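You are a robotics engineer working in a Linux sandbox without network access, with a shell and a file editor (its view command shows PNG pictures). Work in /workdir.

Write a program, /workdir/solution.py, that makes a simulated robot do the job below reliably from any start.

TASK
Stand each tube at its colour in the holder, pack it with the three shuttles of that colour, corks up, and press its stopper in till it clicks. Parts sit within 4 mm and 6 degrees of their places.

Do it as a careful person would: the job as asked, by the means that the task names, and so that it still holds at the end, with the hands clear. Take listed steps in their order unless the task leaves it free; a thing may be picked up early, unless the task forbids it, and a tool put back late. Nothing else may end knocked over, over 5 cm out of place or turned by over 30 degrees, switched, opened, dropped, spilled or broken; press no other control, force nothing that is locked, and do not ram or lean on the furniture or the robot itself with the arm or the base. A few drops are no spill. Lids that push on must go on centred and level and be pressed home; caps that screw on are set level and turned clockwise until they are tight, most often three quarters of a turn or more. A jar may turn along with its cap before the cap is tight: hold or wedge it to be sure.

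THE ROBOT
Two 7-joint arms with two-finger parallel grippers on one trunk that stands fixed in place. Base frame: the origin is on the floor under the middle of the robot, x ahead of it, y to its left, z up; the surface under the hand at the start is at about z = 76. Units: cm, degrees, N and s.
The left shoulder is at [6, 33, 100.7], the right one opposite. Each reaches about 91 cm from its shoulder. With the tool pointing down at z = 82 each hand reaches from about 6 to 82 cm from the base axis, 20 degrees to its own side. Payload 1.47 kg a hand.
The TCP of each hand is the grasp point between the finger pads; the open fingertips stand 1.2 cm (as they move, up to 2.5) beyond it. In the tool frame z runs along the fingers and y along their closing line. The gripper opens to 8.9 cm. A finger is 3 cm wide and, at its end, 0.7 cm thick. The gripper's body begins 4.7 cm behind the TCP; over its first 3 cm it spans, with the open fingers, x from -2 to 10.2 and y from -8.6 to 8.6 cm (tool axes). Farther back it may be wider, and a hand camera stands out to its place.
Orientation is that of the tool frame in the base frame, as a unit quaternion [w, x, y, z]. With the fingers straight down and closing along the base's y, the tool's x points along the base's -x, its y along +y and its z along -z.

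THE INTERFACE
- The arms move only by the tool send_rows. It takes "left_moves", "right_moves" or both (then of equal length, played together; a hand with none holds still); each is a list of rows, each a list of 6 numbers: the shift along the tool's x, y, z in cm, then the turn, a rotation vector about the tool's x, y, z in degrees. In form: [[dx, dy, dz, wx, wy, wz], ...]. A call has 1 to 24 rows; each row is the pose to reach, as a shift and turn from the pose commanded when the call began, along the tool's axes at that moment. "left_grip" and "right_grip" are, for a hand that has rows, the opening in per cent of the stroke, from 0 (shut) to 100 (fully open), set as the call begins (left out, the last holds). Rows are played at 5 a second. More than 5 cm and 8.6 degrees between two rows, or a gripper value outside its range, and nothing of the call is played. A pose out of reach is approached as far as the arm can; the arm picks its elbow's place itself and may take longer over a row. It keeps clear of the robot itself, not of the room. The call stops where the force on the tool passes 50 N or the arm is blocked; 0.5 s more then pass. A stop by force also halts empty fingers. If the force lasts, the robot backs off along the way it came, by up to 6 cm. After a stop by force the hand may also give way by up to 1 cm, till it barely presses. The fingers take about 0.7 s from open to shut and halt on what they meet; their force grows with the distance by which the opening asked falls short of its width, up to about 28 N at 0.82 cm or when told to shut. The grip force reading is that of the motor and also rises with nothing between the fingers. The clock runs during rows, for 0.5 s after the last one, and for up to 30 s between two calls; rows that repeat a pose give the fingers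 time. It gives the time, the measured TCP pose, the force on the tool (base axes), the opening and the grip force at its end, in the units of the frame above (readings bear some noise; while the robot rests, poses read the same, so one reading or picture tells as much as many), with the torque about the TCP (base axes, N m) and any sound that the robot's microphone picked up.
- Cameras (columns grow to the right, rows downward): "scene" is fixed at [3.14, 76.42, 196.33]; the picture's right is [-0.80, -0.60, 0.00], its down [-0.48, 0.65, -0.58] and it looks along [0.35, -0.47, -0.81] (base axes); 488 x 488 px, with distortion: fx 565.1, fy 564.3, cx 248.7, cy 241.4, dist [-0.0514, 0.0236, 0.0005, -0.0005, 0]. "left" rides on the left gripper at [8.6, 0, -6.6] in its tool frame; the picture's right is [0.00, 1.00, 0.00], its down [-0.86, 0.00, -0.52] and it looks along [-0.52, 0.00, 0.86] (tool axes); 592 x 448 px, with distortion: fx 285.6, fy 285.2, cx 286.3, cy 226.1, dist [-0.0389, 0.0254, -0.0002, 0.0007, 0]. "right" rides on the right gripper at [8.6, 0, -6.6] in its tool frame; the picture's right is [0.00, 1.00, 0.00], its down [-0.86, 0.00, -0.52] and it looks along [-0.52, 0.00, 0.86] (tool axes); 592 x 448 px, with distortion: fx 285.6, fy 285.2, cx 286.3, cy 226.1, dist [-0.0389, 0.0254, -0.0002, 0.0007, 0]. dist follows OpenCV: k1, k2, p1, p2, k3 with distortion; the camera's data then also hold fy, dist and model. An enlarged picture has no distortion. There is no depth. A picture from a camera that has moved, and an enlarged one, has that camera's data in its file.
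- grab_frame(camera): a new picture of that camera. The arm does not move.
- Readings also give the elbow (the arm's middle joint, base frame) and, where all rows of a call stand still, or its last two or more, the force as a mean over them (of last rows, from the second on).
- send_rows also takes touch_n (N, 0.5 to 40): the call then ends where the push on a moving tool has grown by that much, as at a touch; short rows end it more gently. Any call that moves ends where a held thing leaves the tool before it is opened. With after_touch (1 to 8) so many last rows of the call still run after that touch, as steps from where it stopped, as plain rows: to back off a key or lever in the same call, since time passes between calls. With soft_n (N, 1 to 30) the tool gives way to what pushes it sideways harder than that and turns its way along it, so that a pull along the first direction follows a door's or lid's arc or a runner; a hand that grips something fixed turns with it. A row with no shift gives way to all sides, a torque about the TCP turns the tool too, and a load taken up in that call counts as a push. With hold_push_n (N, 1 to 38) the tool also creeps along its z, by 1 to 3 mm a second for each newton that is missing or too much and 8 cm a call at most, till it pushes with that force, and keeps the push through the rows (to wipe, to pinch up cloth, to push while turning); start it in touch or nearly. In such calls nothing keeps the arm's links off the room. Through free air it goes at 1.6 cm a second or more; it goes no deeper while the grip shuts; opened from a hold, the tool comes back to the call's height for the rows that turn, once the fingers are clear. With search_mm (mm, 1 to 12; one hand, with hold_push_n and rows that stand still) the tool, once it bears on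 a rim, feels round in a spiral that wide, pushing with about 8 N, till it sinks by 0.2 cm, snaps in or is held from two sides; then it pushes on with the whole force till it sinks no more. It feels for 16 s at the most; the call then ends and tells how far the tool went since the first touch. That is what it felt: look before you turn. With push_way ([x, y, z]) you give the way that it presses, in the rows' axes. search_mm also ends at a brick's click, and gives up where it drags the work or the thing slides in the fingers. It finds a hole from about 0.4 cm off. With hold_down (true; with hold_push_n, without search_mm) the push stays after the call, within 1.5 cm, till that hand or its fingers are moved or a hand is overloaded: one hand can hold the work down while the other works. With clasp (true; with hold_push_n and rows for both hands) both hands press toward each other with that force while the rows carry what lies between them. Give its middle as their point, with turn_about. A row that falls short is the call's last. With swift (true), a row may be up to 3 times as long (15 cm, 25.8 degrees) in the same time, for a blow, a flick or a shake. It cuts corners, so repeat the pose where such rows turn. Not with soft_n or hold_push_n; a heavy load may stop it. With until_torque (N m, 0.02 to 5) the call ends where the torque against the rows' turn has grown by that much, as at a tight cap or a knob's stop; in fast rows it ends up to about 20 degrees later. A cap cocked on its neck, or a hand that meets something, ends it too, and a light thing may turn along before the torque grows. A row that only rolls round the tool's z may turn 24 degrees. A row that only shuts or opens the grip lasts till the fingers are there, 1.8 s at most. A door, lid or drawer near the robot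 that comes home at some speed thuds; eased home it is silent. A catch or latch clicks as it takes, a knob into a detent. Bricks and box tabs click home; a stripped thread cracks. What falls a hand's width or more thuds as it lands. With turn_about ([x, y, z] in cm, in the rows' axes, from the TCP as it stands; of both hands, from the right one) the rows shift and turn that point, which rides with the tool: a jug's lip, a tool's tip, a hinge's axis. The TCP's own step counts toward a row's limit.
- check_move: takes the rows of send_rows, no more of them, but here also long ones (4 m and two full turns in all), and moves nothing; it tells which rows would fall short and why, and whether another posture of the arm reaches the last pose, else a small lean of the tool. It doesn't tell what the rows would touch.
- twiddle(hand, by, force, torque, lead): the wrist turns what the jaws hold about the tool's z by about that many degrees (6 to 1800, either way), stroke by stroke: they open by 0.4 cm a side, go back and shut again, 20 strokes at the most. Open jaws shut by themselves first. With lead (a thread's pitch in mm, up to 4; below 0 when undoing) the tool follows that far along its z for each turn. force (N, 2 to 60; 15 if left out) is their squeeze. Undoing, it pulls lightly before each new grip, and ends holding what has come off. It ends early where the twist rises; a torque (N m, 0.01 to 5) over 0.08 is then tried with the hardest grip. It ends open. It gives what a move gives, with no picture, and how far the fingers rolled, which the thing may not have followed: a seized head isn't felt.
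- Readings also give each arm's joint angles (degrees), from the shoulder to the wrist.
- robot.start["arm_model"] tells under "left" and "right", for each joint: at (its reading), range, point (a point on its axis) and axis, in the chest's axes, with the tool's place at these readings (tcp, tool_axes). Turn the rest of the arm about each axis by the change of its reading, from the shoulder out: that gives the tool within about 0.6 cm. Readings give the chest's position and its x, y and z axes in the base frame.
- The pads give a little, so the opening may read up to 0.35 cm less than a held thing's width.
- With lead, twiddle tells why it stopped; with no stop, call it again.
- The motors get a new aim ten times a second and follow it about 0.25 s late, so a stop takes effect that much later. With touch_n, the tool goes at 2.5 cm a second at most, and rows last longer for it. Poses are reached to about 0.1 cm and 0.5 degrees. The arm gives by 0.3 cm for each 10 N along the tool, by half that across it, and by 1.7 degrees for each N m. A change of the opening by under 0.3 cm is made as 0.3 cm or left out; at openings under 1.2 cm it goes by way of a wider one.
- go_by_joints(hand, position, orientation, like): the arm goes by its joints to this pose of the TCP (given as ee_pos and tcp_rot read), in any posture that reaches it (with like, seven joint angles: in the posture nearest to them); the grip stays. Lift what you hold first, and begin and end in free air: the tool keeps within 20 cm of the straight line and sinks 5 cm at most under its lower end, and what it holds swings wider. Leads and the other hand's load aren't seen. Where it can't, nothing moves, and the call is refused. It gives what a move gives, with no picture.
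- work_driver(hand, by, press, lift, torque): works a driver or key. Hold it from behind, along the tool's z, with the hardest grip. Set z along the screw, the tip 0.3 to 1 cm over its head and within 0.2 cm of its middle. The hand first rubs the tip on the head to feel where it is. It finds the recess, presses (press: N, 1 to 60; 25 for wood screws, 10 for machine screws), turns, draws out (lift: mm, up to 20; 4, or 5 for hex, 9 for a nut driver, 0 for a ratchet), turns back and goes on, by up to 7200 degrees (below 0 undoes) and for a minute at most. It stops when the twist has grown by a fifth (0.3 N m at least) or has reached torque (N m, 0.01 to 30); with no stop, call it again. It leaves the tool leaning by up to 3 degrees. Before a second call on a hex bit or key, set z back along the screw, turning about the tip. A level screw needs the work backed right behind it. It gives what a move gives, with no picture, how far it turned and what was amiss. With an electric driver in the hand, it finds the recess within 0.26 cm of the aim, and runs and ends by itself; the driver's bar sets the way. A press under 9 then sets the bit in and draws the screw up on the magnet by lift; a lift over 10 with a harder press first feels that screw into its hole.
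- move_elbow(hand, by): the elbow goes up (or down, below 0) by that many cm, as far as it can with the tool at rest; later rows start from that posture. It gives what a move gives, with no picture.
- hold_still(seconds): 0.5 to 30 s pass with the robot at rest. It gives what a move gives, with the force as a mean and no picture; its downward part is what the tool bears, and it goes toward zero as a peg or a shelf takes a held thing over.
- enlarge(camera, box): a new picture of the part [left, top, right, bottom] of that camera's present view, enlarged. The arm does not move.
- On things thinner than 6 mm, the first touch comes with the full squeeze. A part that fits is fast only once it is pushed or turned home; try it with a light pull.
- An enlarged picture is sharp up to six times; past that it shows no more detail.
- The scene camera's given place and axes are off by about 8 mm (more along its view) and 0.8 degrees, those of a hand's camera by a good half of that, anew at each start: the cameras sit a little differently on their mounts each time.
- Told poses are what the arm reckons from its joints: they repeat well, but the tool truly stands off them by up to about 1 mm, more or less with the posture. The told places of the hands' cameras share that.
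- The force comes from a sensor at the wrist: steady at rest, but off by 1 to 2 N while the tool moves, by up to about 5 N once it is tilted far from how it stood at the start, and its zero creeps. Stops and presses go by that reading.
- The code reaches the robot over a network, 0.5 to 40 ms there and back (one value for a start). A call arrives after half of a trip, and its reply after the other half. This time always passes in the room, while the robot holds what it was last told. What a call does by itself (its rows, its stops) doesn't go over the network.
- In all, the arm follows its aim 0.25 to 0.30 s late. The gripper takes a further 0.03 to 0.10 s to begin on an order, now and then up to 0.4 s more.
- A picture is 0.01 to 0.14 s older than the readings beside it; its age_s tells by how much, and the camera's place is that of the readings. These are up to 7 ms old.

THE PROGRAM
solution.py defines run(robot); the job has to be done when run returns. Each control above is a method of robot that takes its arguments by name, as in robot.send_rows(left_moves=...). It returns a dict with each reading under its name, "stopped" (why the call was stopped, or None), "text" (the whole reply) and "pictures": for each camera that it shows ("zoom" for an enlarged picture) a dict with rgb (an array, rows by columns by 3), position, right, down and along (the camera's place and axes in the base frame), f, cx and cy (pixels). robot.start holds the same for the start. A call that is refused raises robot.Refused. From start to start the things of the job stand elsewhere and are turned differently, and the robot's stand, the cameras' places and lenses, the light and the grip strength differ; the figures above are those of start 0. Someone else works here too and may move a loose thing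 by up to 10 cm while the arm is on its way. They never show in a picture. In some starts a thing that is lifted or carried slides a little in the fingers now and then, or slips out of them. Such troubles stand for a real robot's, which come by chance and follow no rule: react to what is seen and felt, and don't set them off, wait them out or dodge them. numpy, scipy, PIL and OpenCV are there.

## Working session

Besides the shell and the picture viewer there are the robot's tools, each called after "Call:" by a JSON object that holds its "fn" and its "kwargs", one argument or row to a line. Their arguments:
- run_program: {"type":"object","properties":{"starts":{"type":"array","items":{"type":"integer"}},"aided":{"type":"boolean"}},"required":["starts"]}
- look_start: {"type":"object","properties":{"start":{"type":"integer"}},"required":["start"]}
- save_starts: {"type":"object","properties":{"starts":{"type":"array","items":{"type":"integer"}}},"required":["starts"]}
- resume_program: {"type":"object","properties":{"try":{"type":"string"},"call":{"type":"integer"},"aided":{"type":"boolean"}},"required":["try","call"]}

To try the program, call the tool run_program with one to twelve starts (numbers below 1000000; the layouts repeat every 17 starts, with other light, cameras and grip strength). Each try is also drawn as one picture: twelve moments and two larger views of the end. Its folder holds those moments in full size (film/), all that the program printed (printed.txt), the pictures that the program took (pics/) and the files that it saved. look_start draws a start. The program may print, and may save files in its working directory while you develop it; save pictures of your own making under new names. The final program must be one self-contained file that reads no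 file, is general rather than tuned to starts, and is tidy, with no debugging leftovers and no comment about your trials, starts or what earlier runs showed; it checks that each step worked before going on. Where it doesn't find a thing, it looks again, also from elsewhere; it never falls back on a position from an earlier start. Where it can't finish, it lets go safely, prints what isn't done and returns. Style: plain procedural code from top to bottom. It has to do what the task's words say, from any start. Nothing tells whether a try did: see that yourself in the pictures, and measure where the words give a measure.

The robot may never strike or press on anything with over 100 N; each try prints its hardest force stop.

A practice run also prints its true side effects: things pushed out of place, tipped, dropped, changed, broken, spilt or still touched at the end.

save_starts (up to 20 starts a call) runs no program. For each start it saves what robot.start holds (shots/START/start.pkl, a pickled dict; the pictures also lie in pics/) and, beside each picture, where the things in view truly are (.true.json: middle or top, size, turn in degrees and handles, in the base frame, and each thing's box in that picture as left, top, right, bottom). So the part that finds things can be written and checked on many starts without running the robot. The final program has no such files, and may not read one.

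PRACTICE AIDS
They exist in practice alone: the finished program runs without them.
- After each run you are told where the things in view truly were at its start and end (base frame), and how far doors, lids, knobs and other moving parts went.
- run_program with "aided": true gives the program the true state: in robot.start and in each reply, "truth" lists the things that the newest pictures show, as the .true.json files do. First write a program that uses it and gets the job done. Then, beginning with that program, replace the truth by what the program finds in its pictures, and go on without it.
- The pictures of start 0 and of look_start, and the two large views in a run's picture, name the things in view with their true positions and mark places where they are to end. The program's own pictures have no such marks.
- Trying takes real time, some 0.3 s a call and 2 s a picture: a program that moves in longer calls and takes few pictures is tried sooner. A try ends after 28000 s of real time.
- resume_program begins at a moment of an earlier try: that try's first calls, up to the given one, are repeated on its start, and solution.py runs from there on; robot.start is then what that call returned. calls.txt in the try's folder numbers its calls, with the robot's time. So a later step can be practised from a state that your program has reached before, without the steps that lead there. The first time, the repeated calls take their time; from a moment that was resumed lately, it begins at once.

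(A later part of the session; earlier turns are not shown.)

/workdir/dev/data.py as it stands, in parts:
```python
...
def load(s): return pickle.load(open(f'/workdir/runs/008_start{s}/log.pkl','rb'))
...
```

View /workdir/view/end039.png

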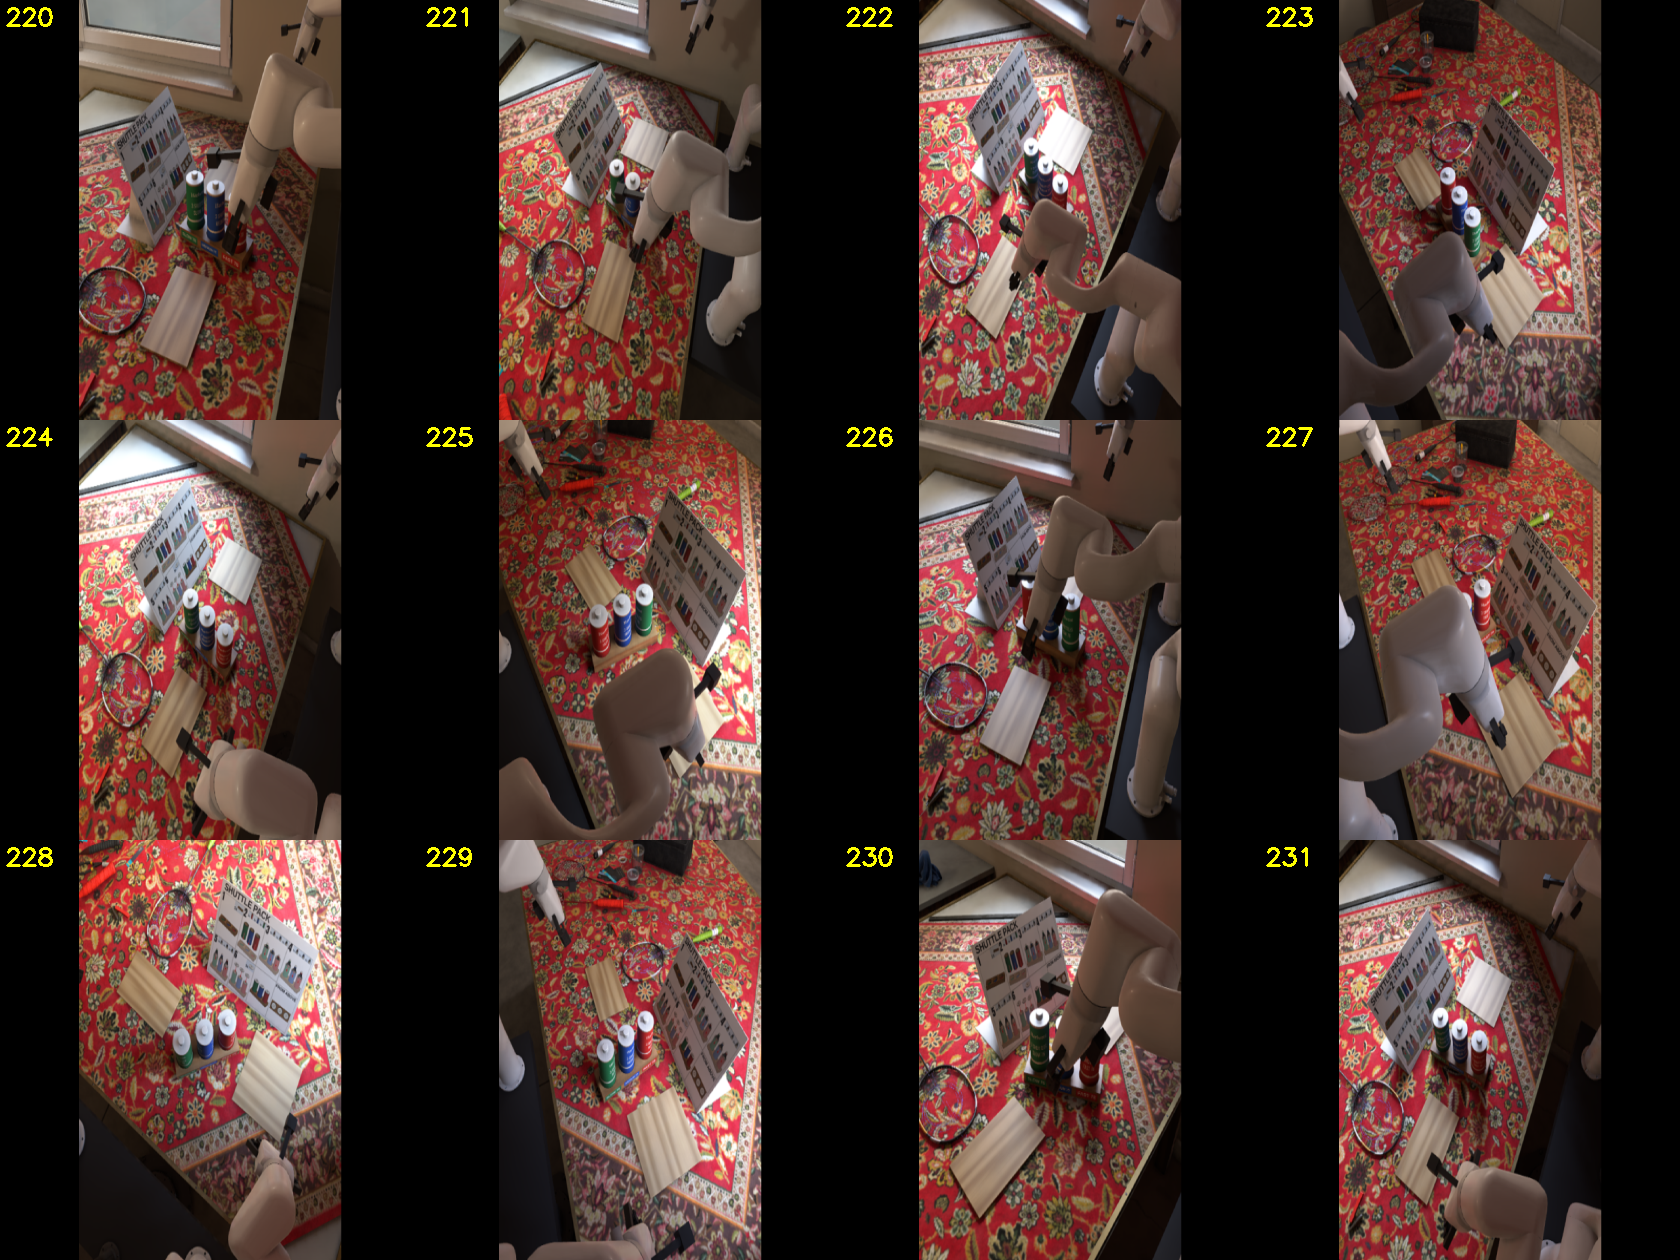

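```bash
cd /workdir; cat runs/039_start230/pics/753_zoom.json; cat > dev/inside039.py <<'E'
import cv2,glob,json,os,numpy as np
T={220:[(52.9,4.2),(71.7,1.2),(62.3,2.6)],221:[(45.2,16.3),(63.5,11.6),(54.4,13.9)],222:[(49.8,3.6),(68.5,-.2),(59,1.7)],
223:[(66.6,8.7),(65.2,-10.3),(65.9,-.7)],224:[(55.7,4.7),(74.7,2.9),(65.2,3.8)],225:[(43.7,4.1),(62,-1.3),(52.9,1.3)],
226:[(62.7,2),(43.7,4.1),(53.2,3)],227:[(64.4,-.9),(45.4,-2),(54.9,-1.5)],228:[(64.6,-12.3),(51,.8),(57.7,-5.7)],
229:[(66.6,12.3),(47.7,10.2),(57.1,11.3)],230:[(55.1,10.5),(71.6,19.7),(63.2,15.2)],231:[(56.3,-.7),(75.2,1.2),(65.7,.2)]}
rows=[]
for s,tubes in T.items():
    d=f'/workdir/runs/039_start{s}'; row=[]
    fs=sorted(glob.glob(d+'/pics/*_zoom.json'),key=lambda f:int(os.path.basename(f).split('_')[0]))
    for t in tubes:
        hit=[]
        for f in fs:
            q=json.load(open(f)); p=np.array(q['position'])
            if np.hypot(*(p[:2]-t))<2.3 and 108<p[2]<112.5: hit.append((int(os.path.basename(f).split('_')[0]),f,q))
        pairs=[b for a,b in zip(hit,hit[1:]) if b[0]-a[0]<=4]
        print(s,t,[h[0] for h in hit],len(pairs))
        pick=pairs[-3:]+[hit[-1]] if hit else []
        ims=[]
        for n,f,q in pick:
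            im=cv2.imread(f[:-5]+'.png'); A=np.array([q['right'],q['down'],q['along']]); v=A@(np.r_[t,92.4]-q['position'])
            c=np.array([q['cx'],q['cy']])+q['f']*v[:2]/v[2]; h=int(q['f']*3.7/v[2])
            im=cv2.getRectSubPix(im,(2*h,2*h),tuple(map(float,c))); im=cv2.resize(im,(128,128),interpolation=cv2.INTER_AREA)
            if n!=hit[-1][0]: im=np.uint8(255*(im/255.)**0.6)
            ims.append(im)
        ims+= [np.zeros((128,128,3),np.uint8)]*(4-len(ims)); row+=ims
    r=np.hstack(row); cv2.putText(r,str(s),(2,16),0,0.55,(0,255,255),2); rows.append(r)
cv2.imwrite('/workdir/view/in039.png',np.vstack(rows))
E
python3 dev/inside039.py
```

```text
{"position": [71.71, 19.52, 110.26], "right": [-0.2023, -0.9793, -0.0029], "down": [-0.9734, 0.2008, 0.1101], "along": [-0.1073, 0.025, -0.9939], "f": 715.7, "cx": 301.9, "cy": 309.3, "age_s": 0.092}220 (52.9, 4.2) [87, 193, 196, 344, 347, 498, 501, 542] 3
220 (71.7, 1.2) [123, 231, 234, 306, 309, 422, 425, 585] 3
220 (62.3, 2.6) [159, 270, 273, 381, 384, 460, 463, 629] 3
221 (45.2, 16.3) [117, 183, 186, 404, 407, 550, 553, 632] 3
221 (63.5, 11.6) [147, 366, 369, 475, 478, 585, 588, 654, 671] 3
221 (54.4, 13.9) [84, 220, 223, 437, 440, 513, 516, 708] 3
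222 (49.8, 3.6) [127, 197, 200, 310, 313, 684, 687, 727] 3
222 (68.5, -0.2) [160, 234, 237, 445, 448, 523, 526, 769] 3
222 (59, 1.7) [85, 271, 274, 409, 412, 484, 487, 812] 3
223 (66.6, 8.7) [126, 234, 238, 312, 315, 566, 569, 664] 3
223 (65.2, -10.3) [89, 273, 276, 350, 353, 619, 622, 770, 773, 936, 939, 985] 5
223 (65.9, -0.7) [159, 195, 198, 385, 388, 601, 605, 704] 3
224 (55.7, 4.7) [125, 194, 197, 411, 414, 486, 489, 591, 607] 3
224 (74.7, 2.9) [160, 229, 232, 448, 451, 564, 567, 652] 3
224 (65.2, 3.8) [85, 268, 271, 307, 310, 524, 528, 695] 3
225 (43.7, 4.1) [126, 233, 236, 368, 371, 519, 522, 560] 3
225 (62, -1.3) [158, 195, 198, 324, 328, 479, 482, 603] 3
225 (52.9, 1.3) [86, 289, 292, 402, 405, 442, 445, 712] 3
226 (62.7, 2) [222, 257, 260, 427, 430, 799, 802, 844] 3
226 (43.7, 4.1) [159, 348, 351, 384, 387, 498, 501, 887] 3
226 (53.2, 3) [190, 310, 313, 463, 466, 604, 607, 993] 3
227 (64.4, -0.9) [121, 230, 233, 339, 342, 414, 417, 520, 539] 3
227 (45.4, -2) [160, 194, 197, 378, 381, 456, 459, 584] 3
227 (54.9, -1.5) [84, 268, 271, 304, 307, 489, 492, 624] 3
228 (64.6, -12.3) [123, 265, 268, 372, 375, 481, 484, 527] 3
228 (51, 0.8) [85, 230, 233, 336, 339, 411, 414, 568] 3
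228 (57.7, -5.7) [159, 192, 195, 302, 305, 447, 450, 609] 3
229 (66.6, 12.3) [120, 194, 197, 344, 347, 497, 500, 542] 3
229 (47.7, 10.2) [155, 273, 276, 311, 314, 460, 463, 584] 3
229 (57.1, 11.3) [87, 233, 236, 380, 383, 419, 422, 621] 3
230 (55.1, 10.5) [122, 188, 191, 305, 308, 461, 464, 519] 3
230 (71.6, 19.7) [86, 271, 274, 346, 349, 476, 479, 644, 647, 753] 4
230 (63.2, 15.2) [156, 230, 233, 383, 386, 420, 424, 557] 3
231 (56.3, -0.7) [124, 305, 308, 420, 423, 495, 498, 616] 3
231 (75.2, 1.2) [164, 200, 203, 458, 461, 536, 539, 662] 3
231 (65.7, 0.2) [84, 341, 344, 379, 382, 572, 575, 706] 3
```

View /workdir/view/in039.png

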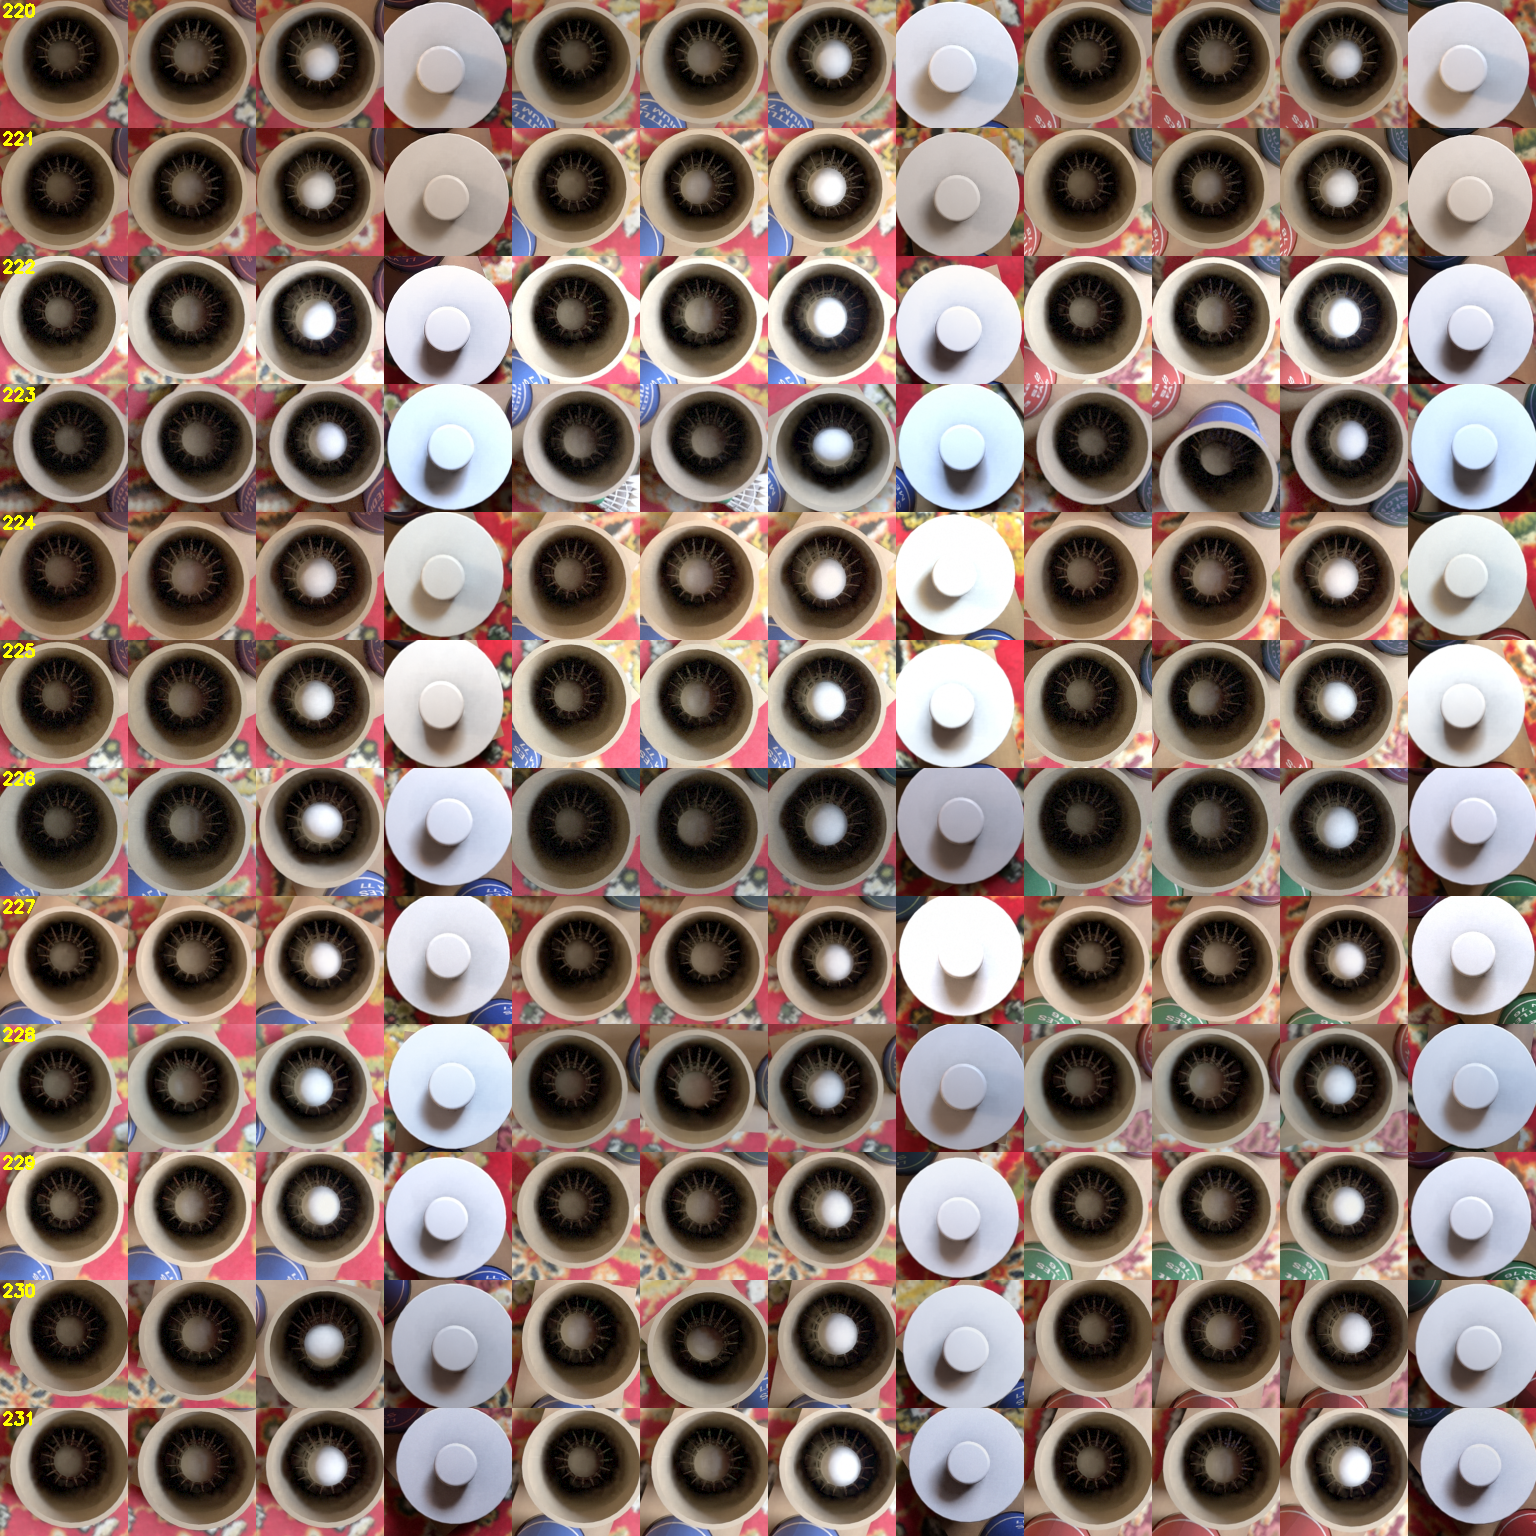

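```bash
cd /workdir; cat > dev/bands039.py <<'E'
import cv2,glob,json,os,numpy as np,re
src=open('/workdir/dev/inside039.py').read(); exec(src[src.index('T={'):src.index('rows=[]')])
rows=[]
for s,tubes in T.items():
    d=f'/workdir/runs/039_start{s}'; row=[]
    fs=sorted(glob.glob(d+'/pics/*_zoom.json'),key=lambda f:int(os.path.basename(f).split('_')[0]))
    num=lambda f:int(os.path.basename(f).split('_')[0])
    for t in tubes:
        hit=[i for i,f in enumerate(fs) if (lambda p:np.hypot(*(p[:2]-t))<2.3 and 108<p[2]<112.5)(np.array(json.load(open(f))['position']))]
        first=[a for a,b in zip(hit,hit[1:]) if num(fs[b])-num(fs[a])<=4]
        first=[a for a in first if num(fs[a])-num(fs[a-1])<=9]
        print(s,t,[(num(fs[a-1]),num(fs[a])) for a in first])
        ims=[]
        for a in first[:3]:
            im=cv2.imread(fs[a-1][:-5]+'.png'); im=cv2.resize(im,(160,128),interpolation=cv2.INTER_AREA); ims.append(np.uint8(255*(im/255.)**0.75))
        row+=ims+[np.zeros((128,160,3),np.uint8)]*(3-len(ims))
    r=np.hstack(row); cv2.putText(r,str(s),(2,16),0,0.55,(0,255,255),2); rows.append(r)
cv2.imwrite('/workdir/view/band039.png',np.vstack(rows))
d='/workdir/runs/039_start223/pics/'
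ns=[n for n in range(370,400) if os.path.exists(f'{d}{n}_zoom.png')]
for n in ns: print(n,open(f'{d}{n}_zoom.json').read())
cv2.imwrite('/workdir/view/b223.png',np.hstack([cv2.resize(cv2.imread(f'{d}{n}_zoom.png'),(280,280),interpolation=cv2.INTER_AREA) for n in ns[-6:]]))
E
python3 dev/bands039.py
```

```text
220 (52.9, 4.2) [(187, 193), (338, 344), (492, 498)]
220 (71.7, 1.2) [(225, 231), (300, 306), (416, 422)]
220 (62.3, 2.6) [(263, 270), (375, 381), (454, 460)]
221 (45.2, 16.3) [(176, 183), (397, 404), (543, 550)]
221 (63.5, 11.6) [(359, 366), (469, 475), (579, 585)]
221 (54.4, 13.9) [(213, 220), (431, 437), (507, 513)]
222 (49.8, 3.6) [(190, 197), (303, 310), (678, 684)]
222 (68.5, -0.2) [(227, 234), (439, 445), (517, 523)]
222 (59, 1.7) [(265, 271), (402, 409), (477, 484)]
223 (66.6, 8.7) [(228, 234), (305, 312), (560, 566)]
223 (65.2, -10.3) [(267, 273), (344, 350), (930, 936)]
223 (65.9, -0.7) [(189, 195), (378, 385), (595, 601)]
224 (55.7, 4.7) [(187, 194), (404, 411), (480, 486)]
224 (74.7, 2.9) [(223, 229), (442, 448), (558, 564)]
224 (65.2, 3.8) [(261, 268), (301, 307), (518, 524)]
225 (43.7, 4.1) [(226, 233), (361, 368), (513, 519)]
225 (62, -1.3) [(188, 195), (318, 324), (472, 479)]
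225 (52.9, 1.3) [(283, 289), (396, 402), (436, 442)]
226 (62.7, 2) [(250, 257), (420, 427), (793, 799)]
226 (43.7, 4.1) [(342, 348), (377, 384), (492, 498)]
226 (53.2, 3) [(303, 310), (457, 463), (598, 604)]
227 (64.4, -0.9) [(223, 230), (333, 339), (408, 414)]
227 (45.4, -2) [(187, 194), (372, 378), (450, 456)]
227 (54.9, -1.5) [(261, 268), (298, 304), (483, 489)]
228 (64.6, -12.3) [(258, 265), (366, 372), (475, 481)]
228 (51, 0.8) [(224, 230), (330, 336), (405, 411)]
228 (57.7, -5.7) [(185, 192), (296, 302), (440, 447)]
229 (66.6, 12.3) [(187, 194), (338, 344), (491, 497)]
229 (47.7, 10.2) [(266, 273), (305, 311), (454, 460)]
229 (57.1, 11.3) [(226, 233), (374, 380), (413, 419)]
230 (55.1, 10.5) [(182, 188), (299, 305), (455, 461)]
230 (71.6, 19.7) [(264, 271), (339, 346), (638, 644)]
230 (63.2, 15.2) [(223, 230), (376, 383), (414, 420)]
231 (56.3, -0.7) [(299, 305), (414, 420), (489, 495)]
231 (75.2, 1.2) [(193, 200), (452, 458), (530, 536)]
231 (65.7, 0.2) [(335, 341), (373, 379), (566, 572)]
374 {"position": [65.5, -8.07, 115.8], "right": [0.4731, -0.881, 0.0007], "down": [-0.8805, -0.4729, -0.0339], "along": [0.0302, 0.0154, -0.9994], "f": 379.0, "cx": 304.8, "cy": 151.0, "age_s": 0.052}
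376 {"position": [61.76, -3.2, 115.73], "right": [0.4739, -0.8806, 0.0015], "down": [-0.8801, -0.4737, -0.0339], "along": [0.0306, 0.0147, -0.9994], "f": 365.8, "cx": 296.7, "cy": 161.4, "age_s": 0.042}
378 {"position": [69.07, 0.68, 113.41], "right": [0.473, -0.881, -0.0047], "down": [-0.8805, -0.4726, -0.0366], "along": [0.0301, 0.0214, -0.9993], "f": 541.1, "cx": 296.9, "cy": 65.1, "age_s": 0.041}
385 {"position": [64.51, -1.7, 110.77], "right": [0.4727, -0.8812, -0.0056], "down": [-0.8807, -0.4723, -0.036], "along": [0.0291, 0.0219, -0.9993], "f": 649.9, "cx": 294.5, "cy": 257.7, "age_s": 0.033}
388 {"position": [67.15, -0.26, 110.78], "right": [0.4734, -0.8808, -0.0055], "down": [-0.8804, -0.4729, -0.0354], "along": [0.0286, 0.0216, -0.9994], "f": 649.4, "cx": 294.5, "cy": 151.4, "age_s": 0.024}
398 {"position": [72.81, -21.59, 109.31], "right": [0.0473, -0.9989, 0.0007], "down": [-0.9972, -0.0472, 0.0579], "along": [-0.0578, -0.0034, -0.9984], "f": 764.3, "cx": 53.0, "cy": 353.2, "age_s": 0.027}
```

View /workdir/view/band039.png

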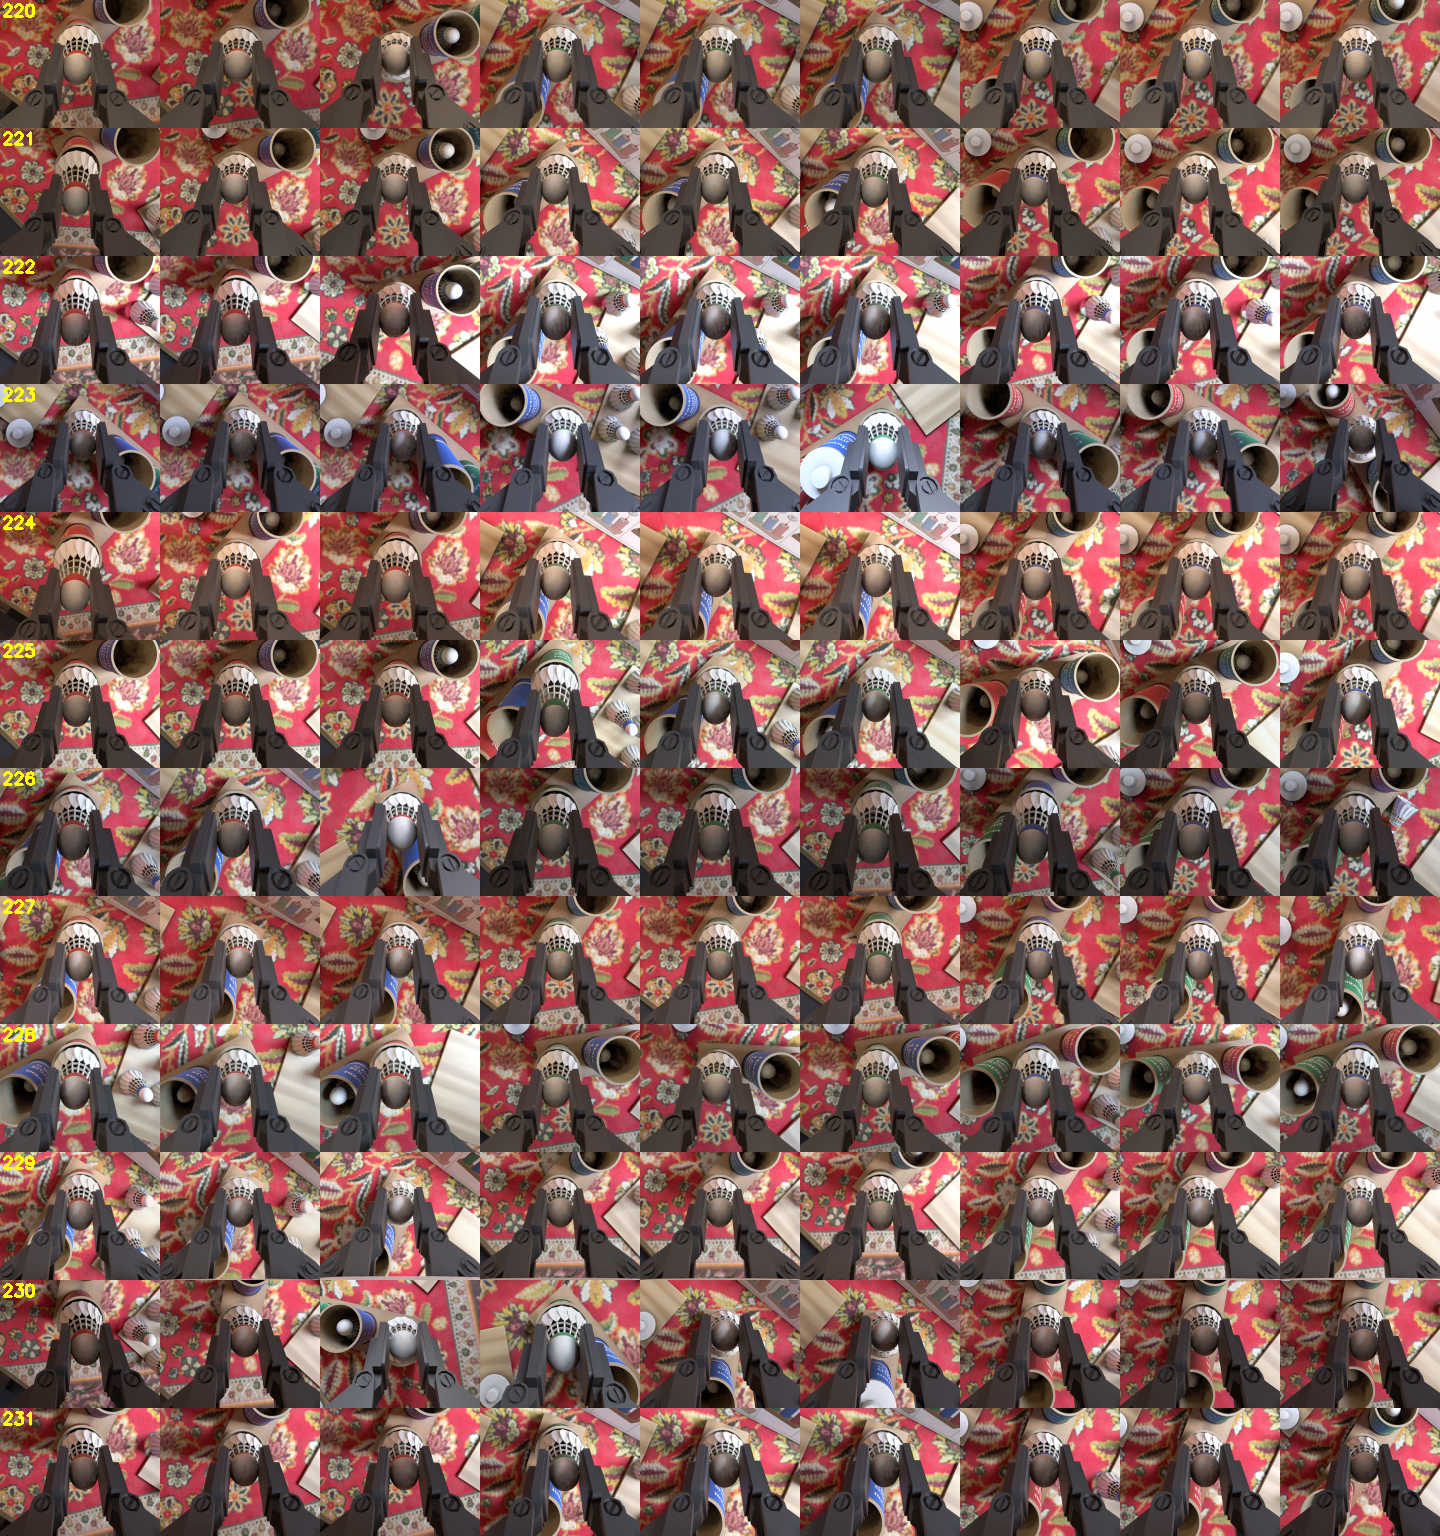

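View /workdir/view/b223.png

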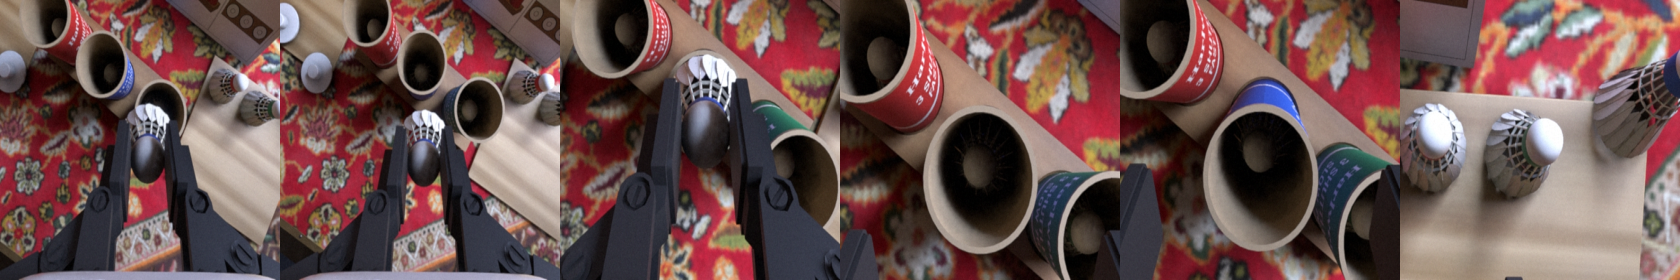

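```bash
cd /workdir; cat > dev/bands039b.py <<'E'
import cv2,glob,json,os,numpy as np
src=open('/workdir/dev/inside039.py').read(); exec(src[src.index('T={'):src.index('rows=[]')])
rows=[]
for s,tubes in T.items():
    d=f'/workdir/runs/039_start{s}'; row=[]
    num=lambda f:int(os.path.basename(f).split('_')[0])
    fs=sorted(glob.glob(d+'/pics/*_zoom.json'),key=num)
    for t in tubes:
        hit=[i for i,f in enumerate(fs) if (lambda p:np.hypot(*(p[:2]-t))<2.3 and 108<p[2]<112.5)(np.array(json.load(open(f))['position']))]
        first=[a for a,b in zip(hit,hit[1:]) if num(fs[b])-num(fs[a])<=4 and num(fs[a])-num(fs[a-1])<=9]
        for a in first:
            im=cv2.imread(fs[a-6][:-5]+'.png'); h,w=im.shape[:2]; k=int(min(h,w)*0.33)
            im=cv2.resize(im[h//2-k:h//2+k,w//2-k:w//2+k],(140,125),interpolation=cv2.INTER_AREA); row.append(np.uint8(255*(im/255.)**0.8))
    r=np.hstack(row); cv2.putText(r,str(s),(2,16),0,0.55,(0,255,255),2); rows.append(r)
cv2.imwrite('/workdir/view/band039b.png',np.vstack(rows))
E
python3 dev/bands039b.py
```

```text
(no output)
```

View /workdir/view/band039b.png

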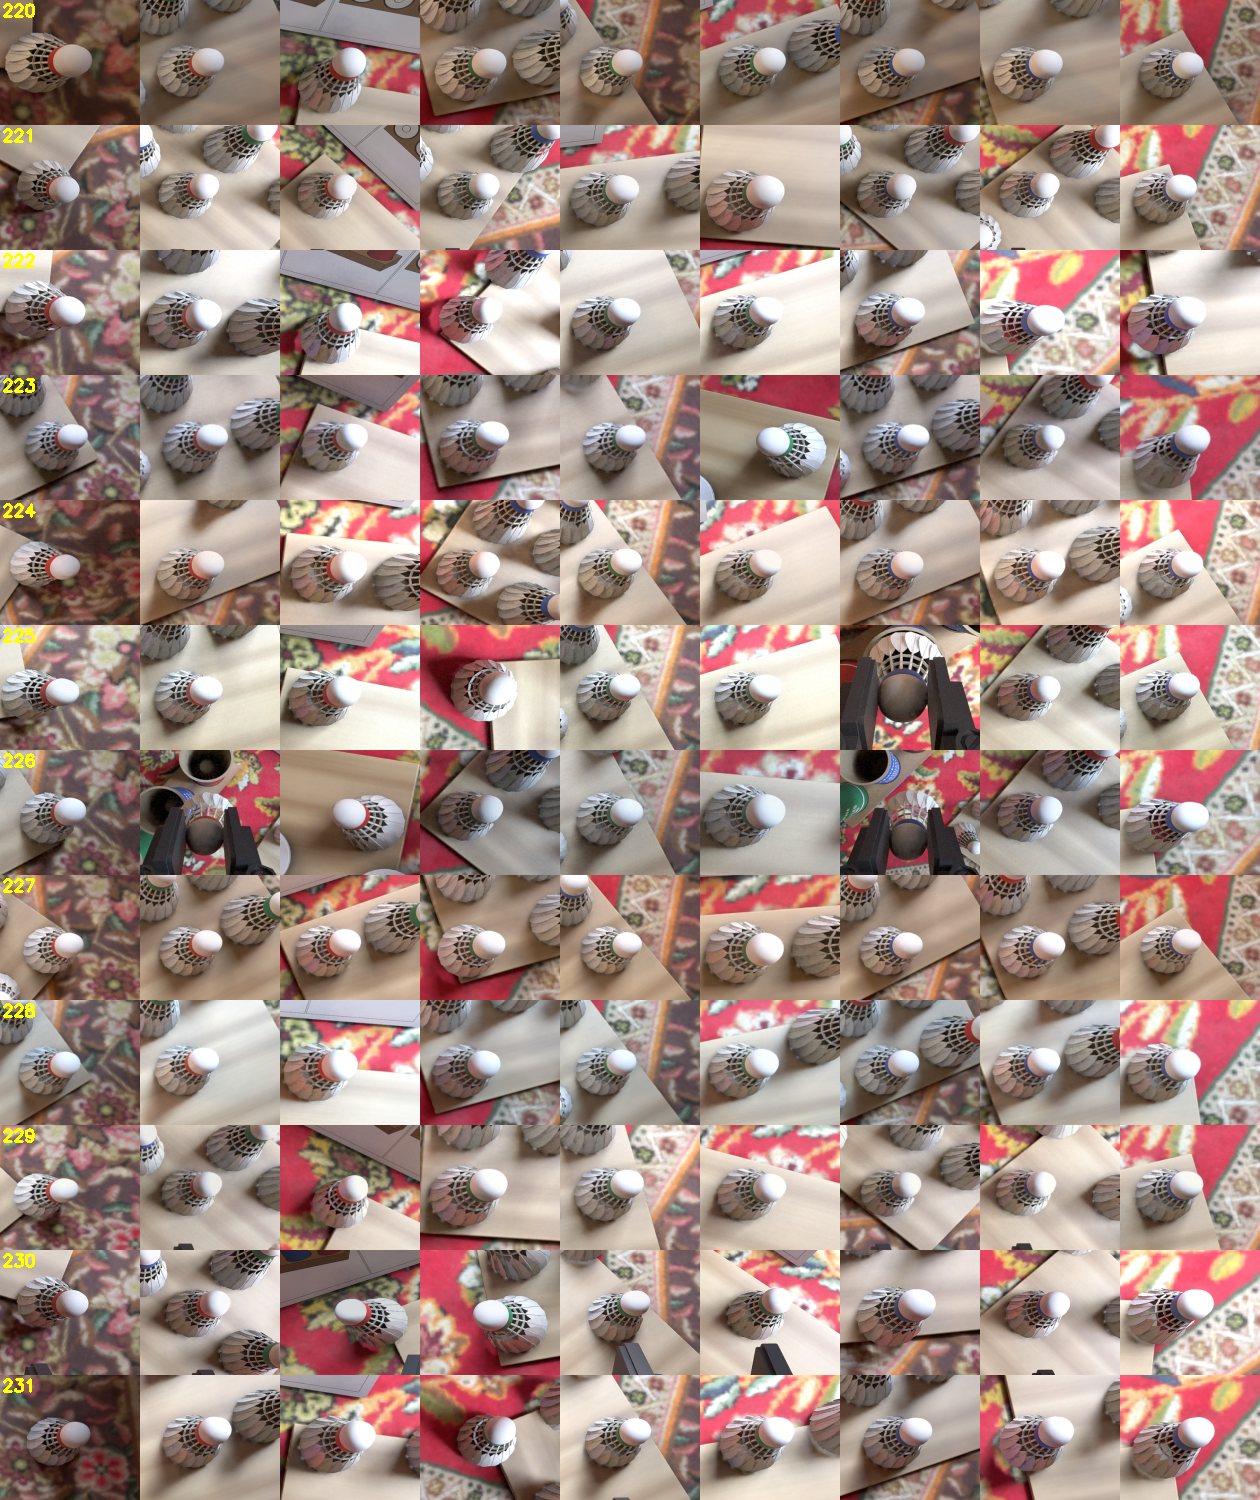

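```bash
cd /workdir; python3 - <<'E'
import cv2,glob,json,os,numpy as np
def sheet(s,lo,hi,name,cols=7,W=230):
    d=f'runs/039_start{s}/pics'; num=lambda f:int(os.path.basename(f).split('_')[0])
    fs=[f for f in sorted(glob.glob(d+'/*_zoom.png'),key=num) if lo<=num(f)<=hi]
    ims=[]
    for f in fs:
        im=cv2.imread(f); k=W/max(im.shape); im=cv2.resize(im,None,fx=k,fy=k,interpolation=cv2.INTER_AREA)
        c=np.zeros((W,W,3),np.uint8); c[:im.shape[0],:im.shape[1]]=im[:W,:W]
        q=json.load(open(f[:-4]+'.json'))
        cv2.putText(c,f"{num(f)} {q['position'][0]:.0f},{q['position'][1]:.0f}",(2,16),0,0.55,(0,255,255),2); ims.append(c)
    ims+=[np.zeros((W,W,3),np.uint8)]*(-len(ims)%cols)
    cv2.imwrite(f'view/{name}.png',np.vstack([np.hstack(ims[i:i+cols]) for i in range(0,len(ims),cols)])); print(len(fs))
sheet(221,224,360,'s221'); sheet(222,314,400,'s222a'); sheet(222,527,680,'s222b')
E
```

```text
21
7
8
```

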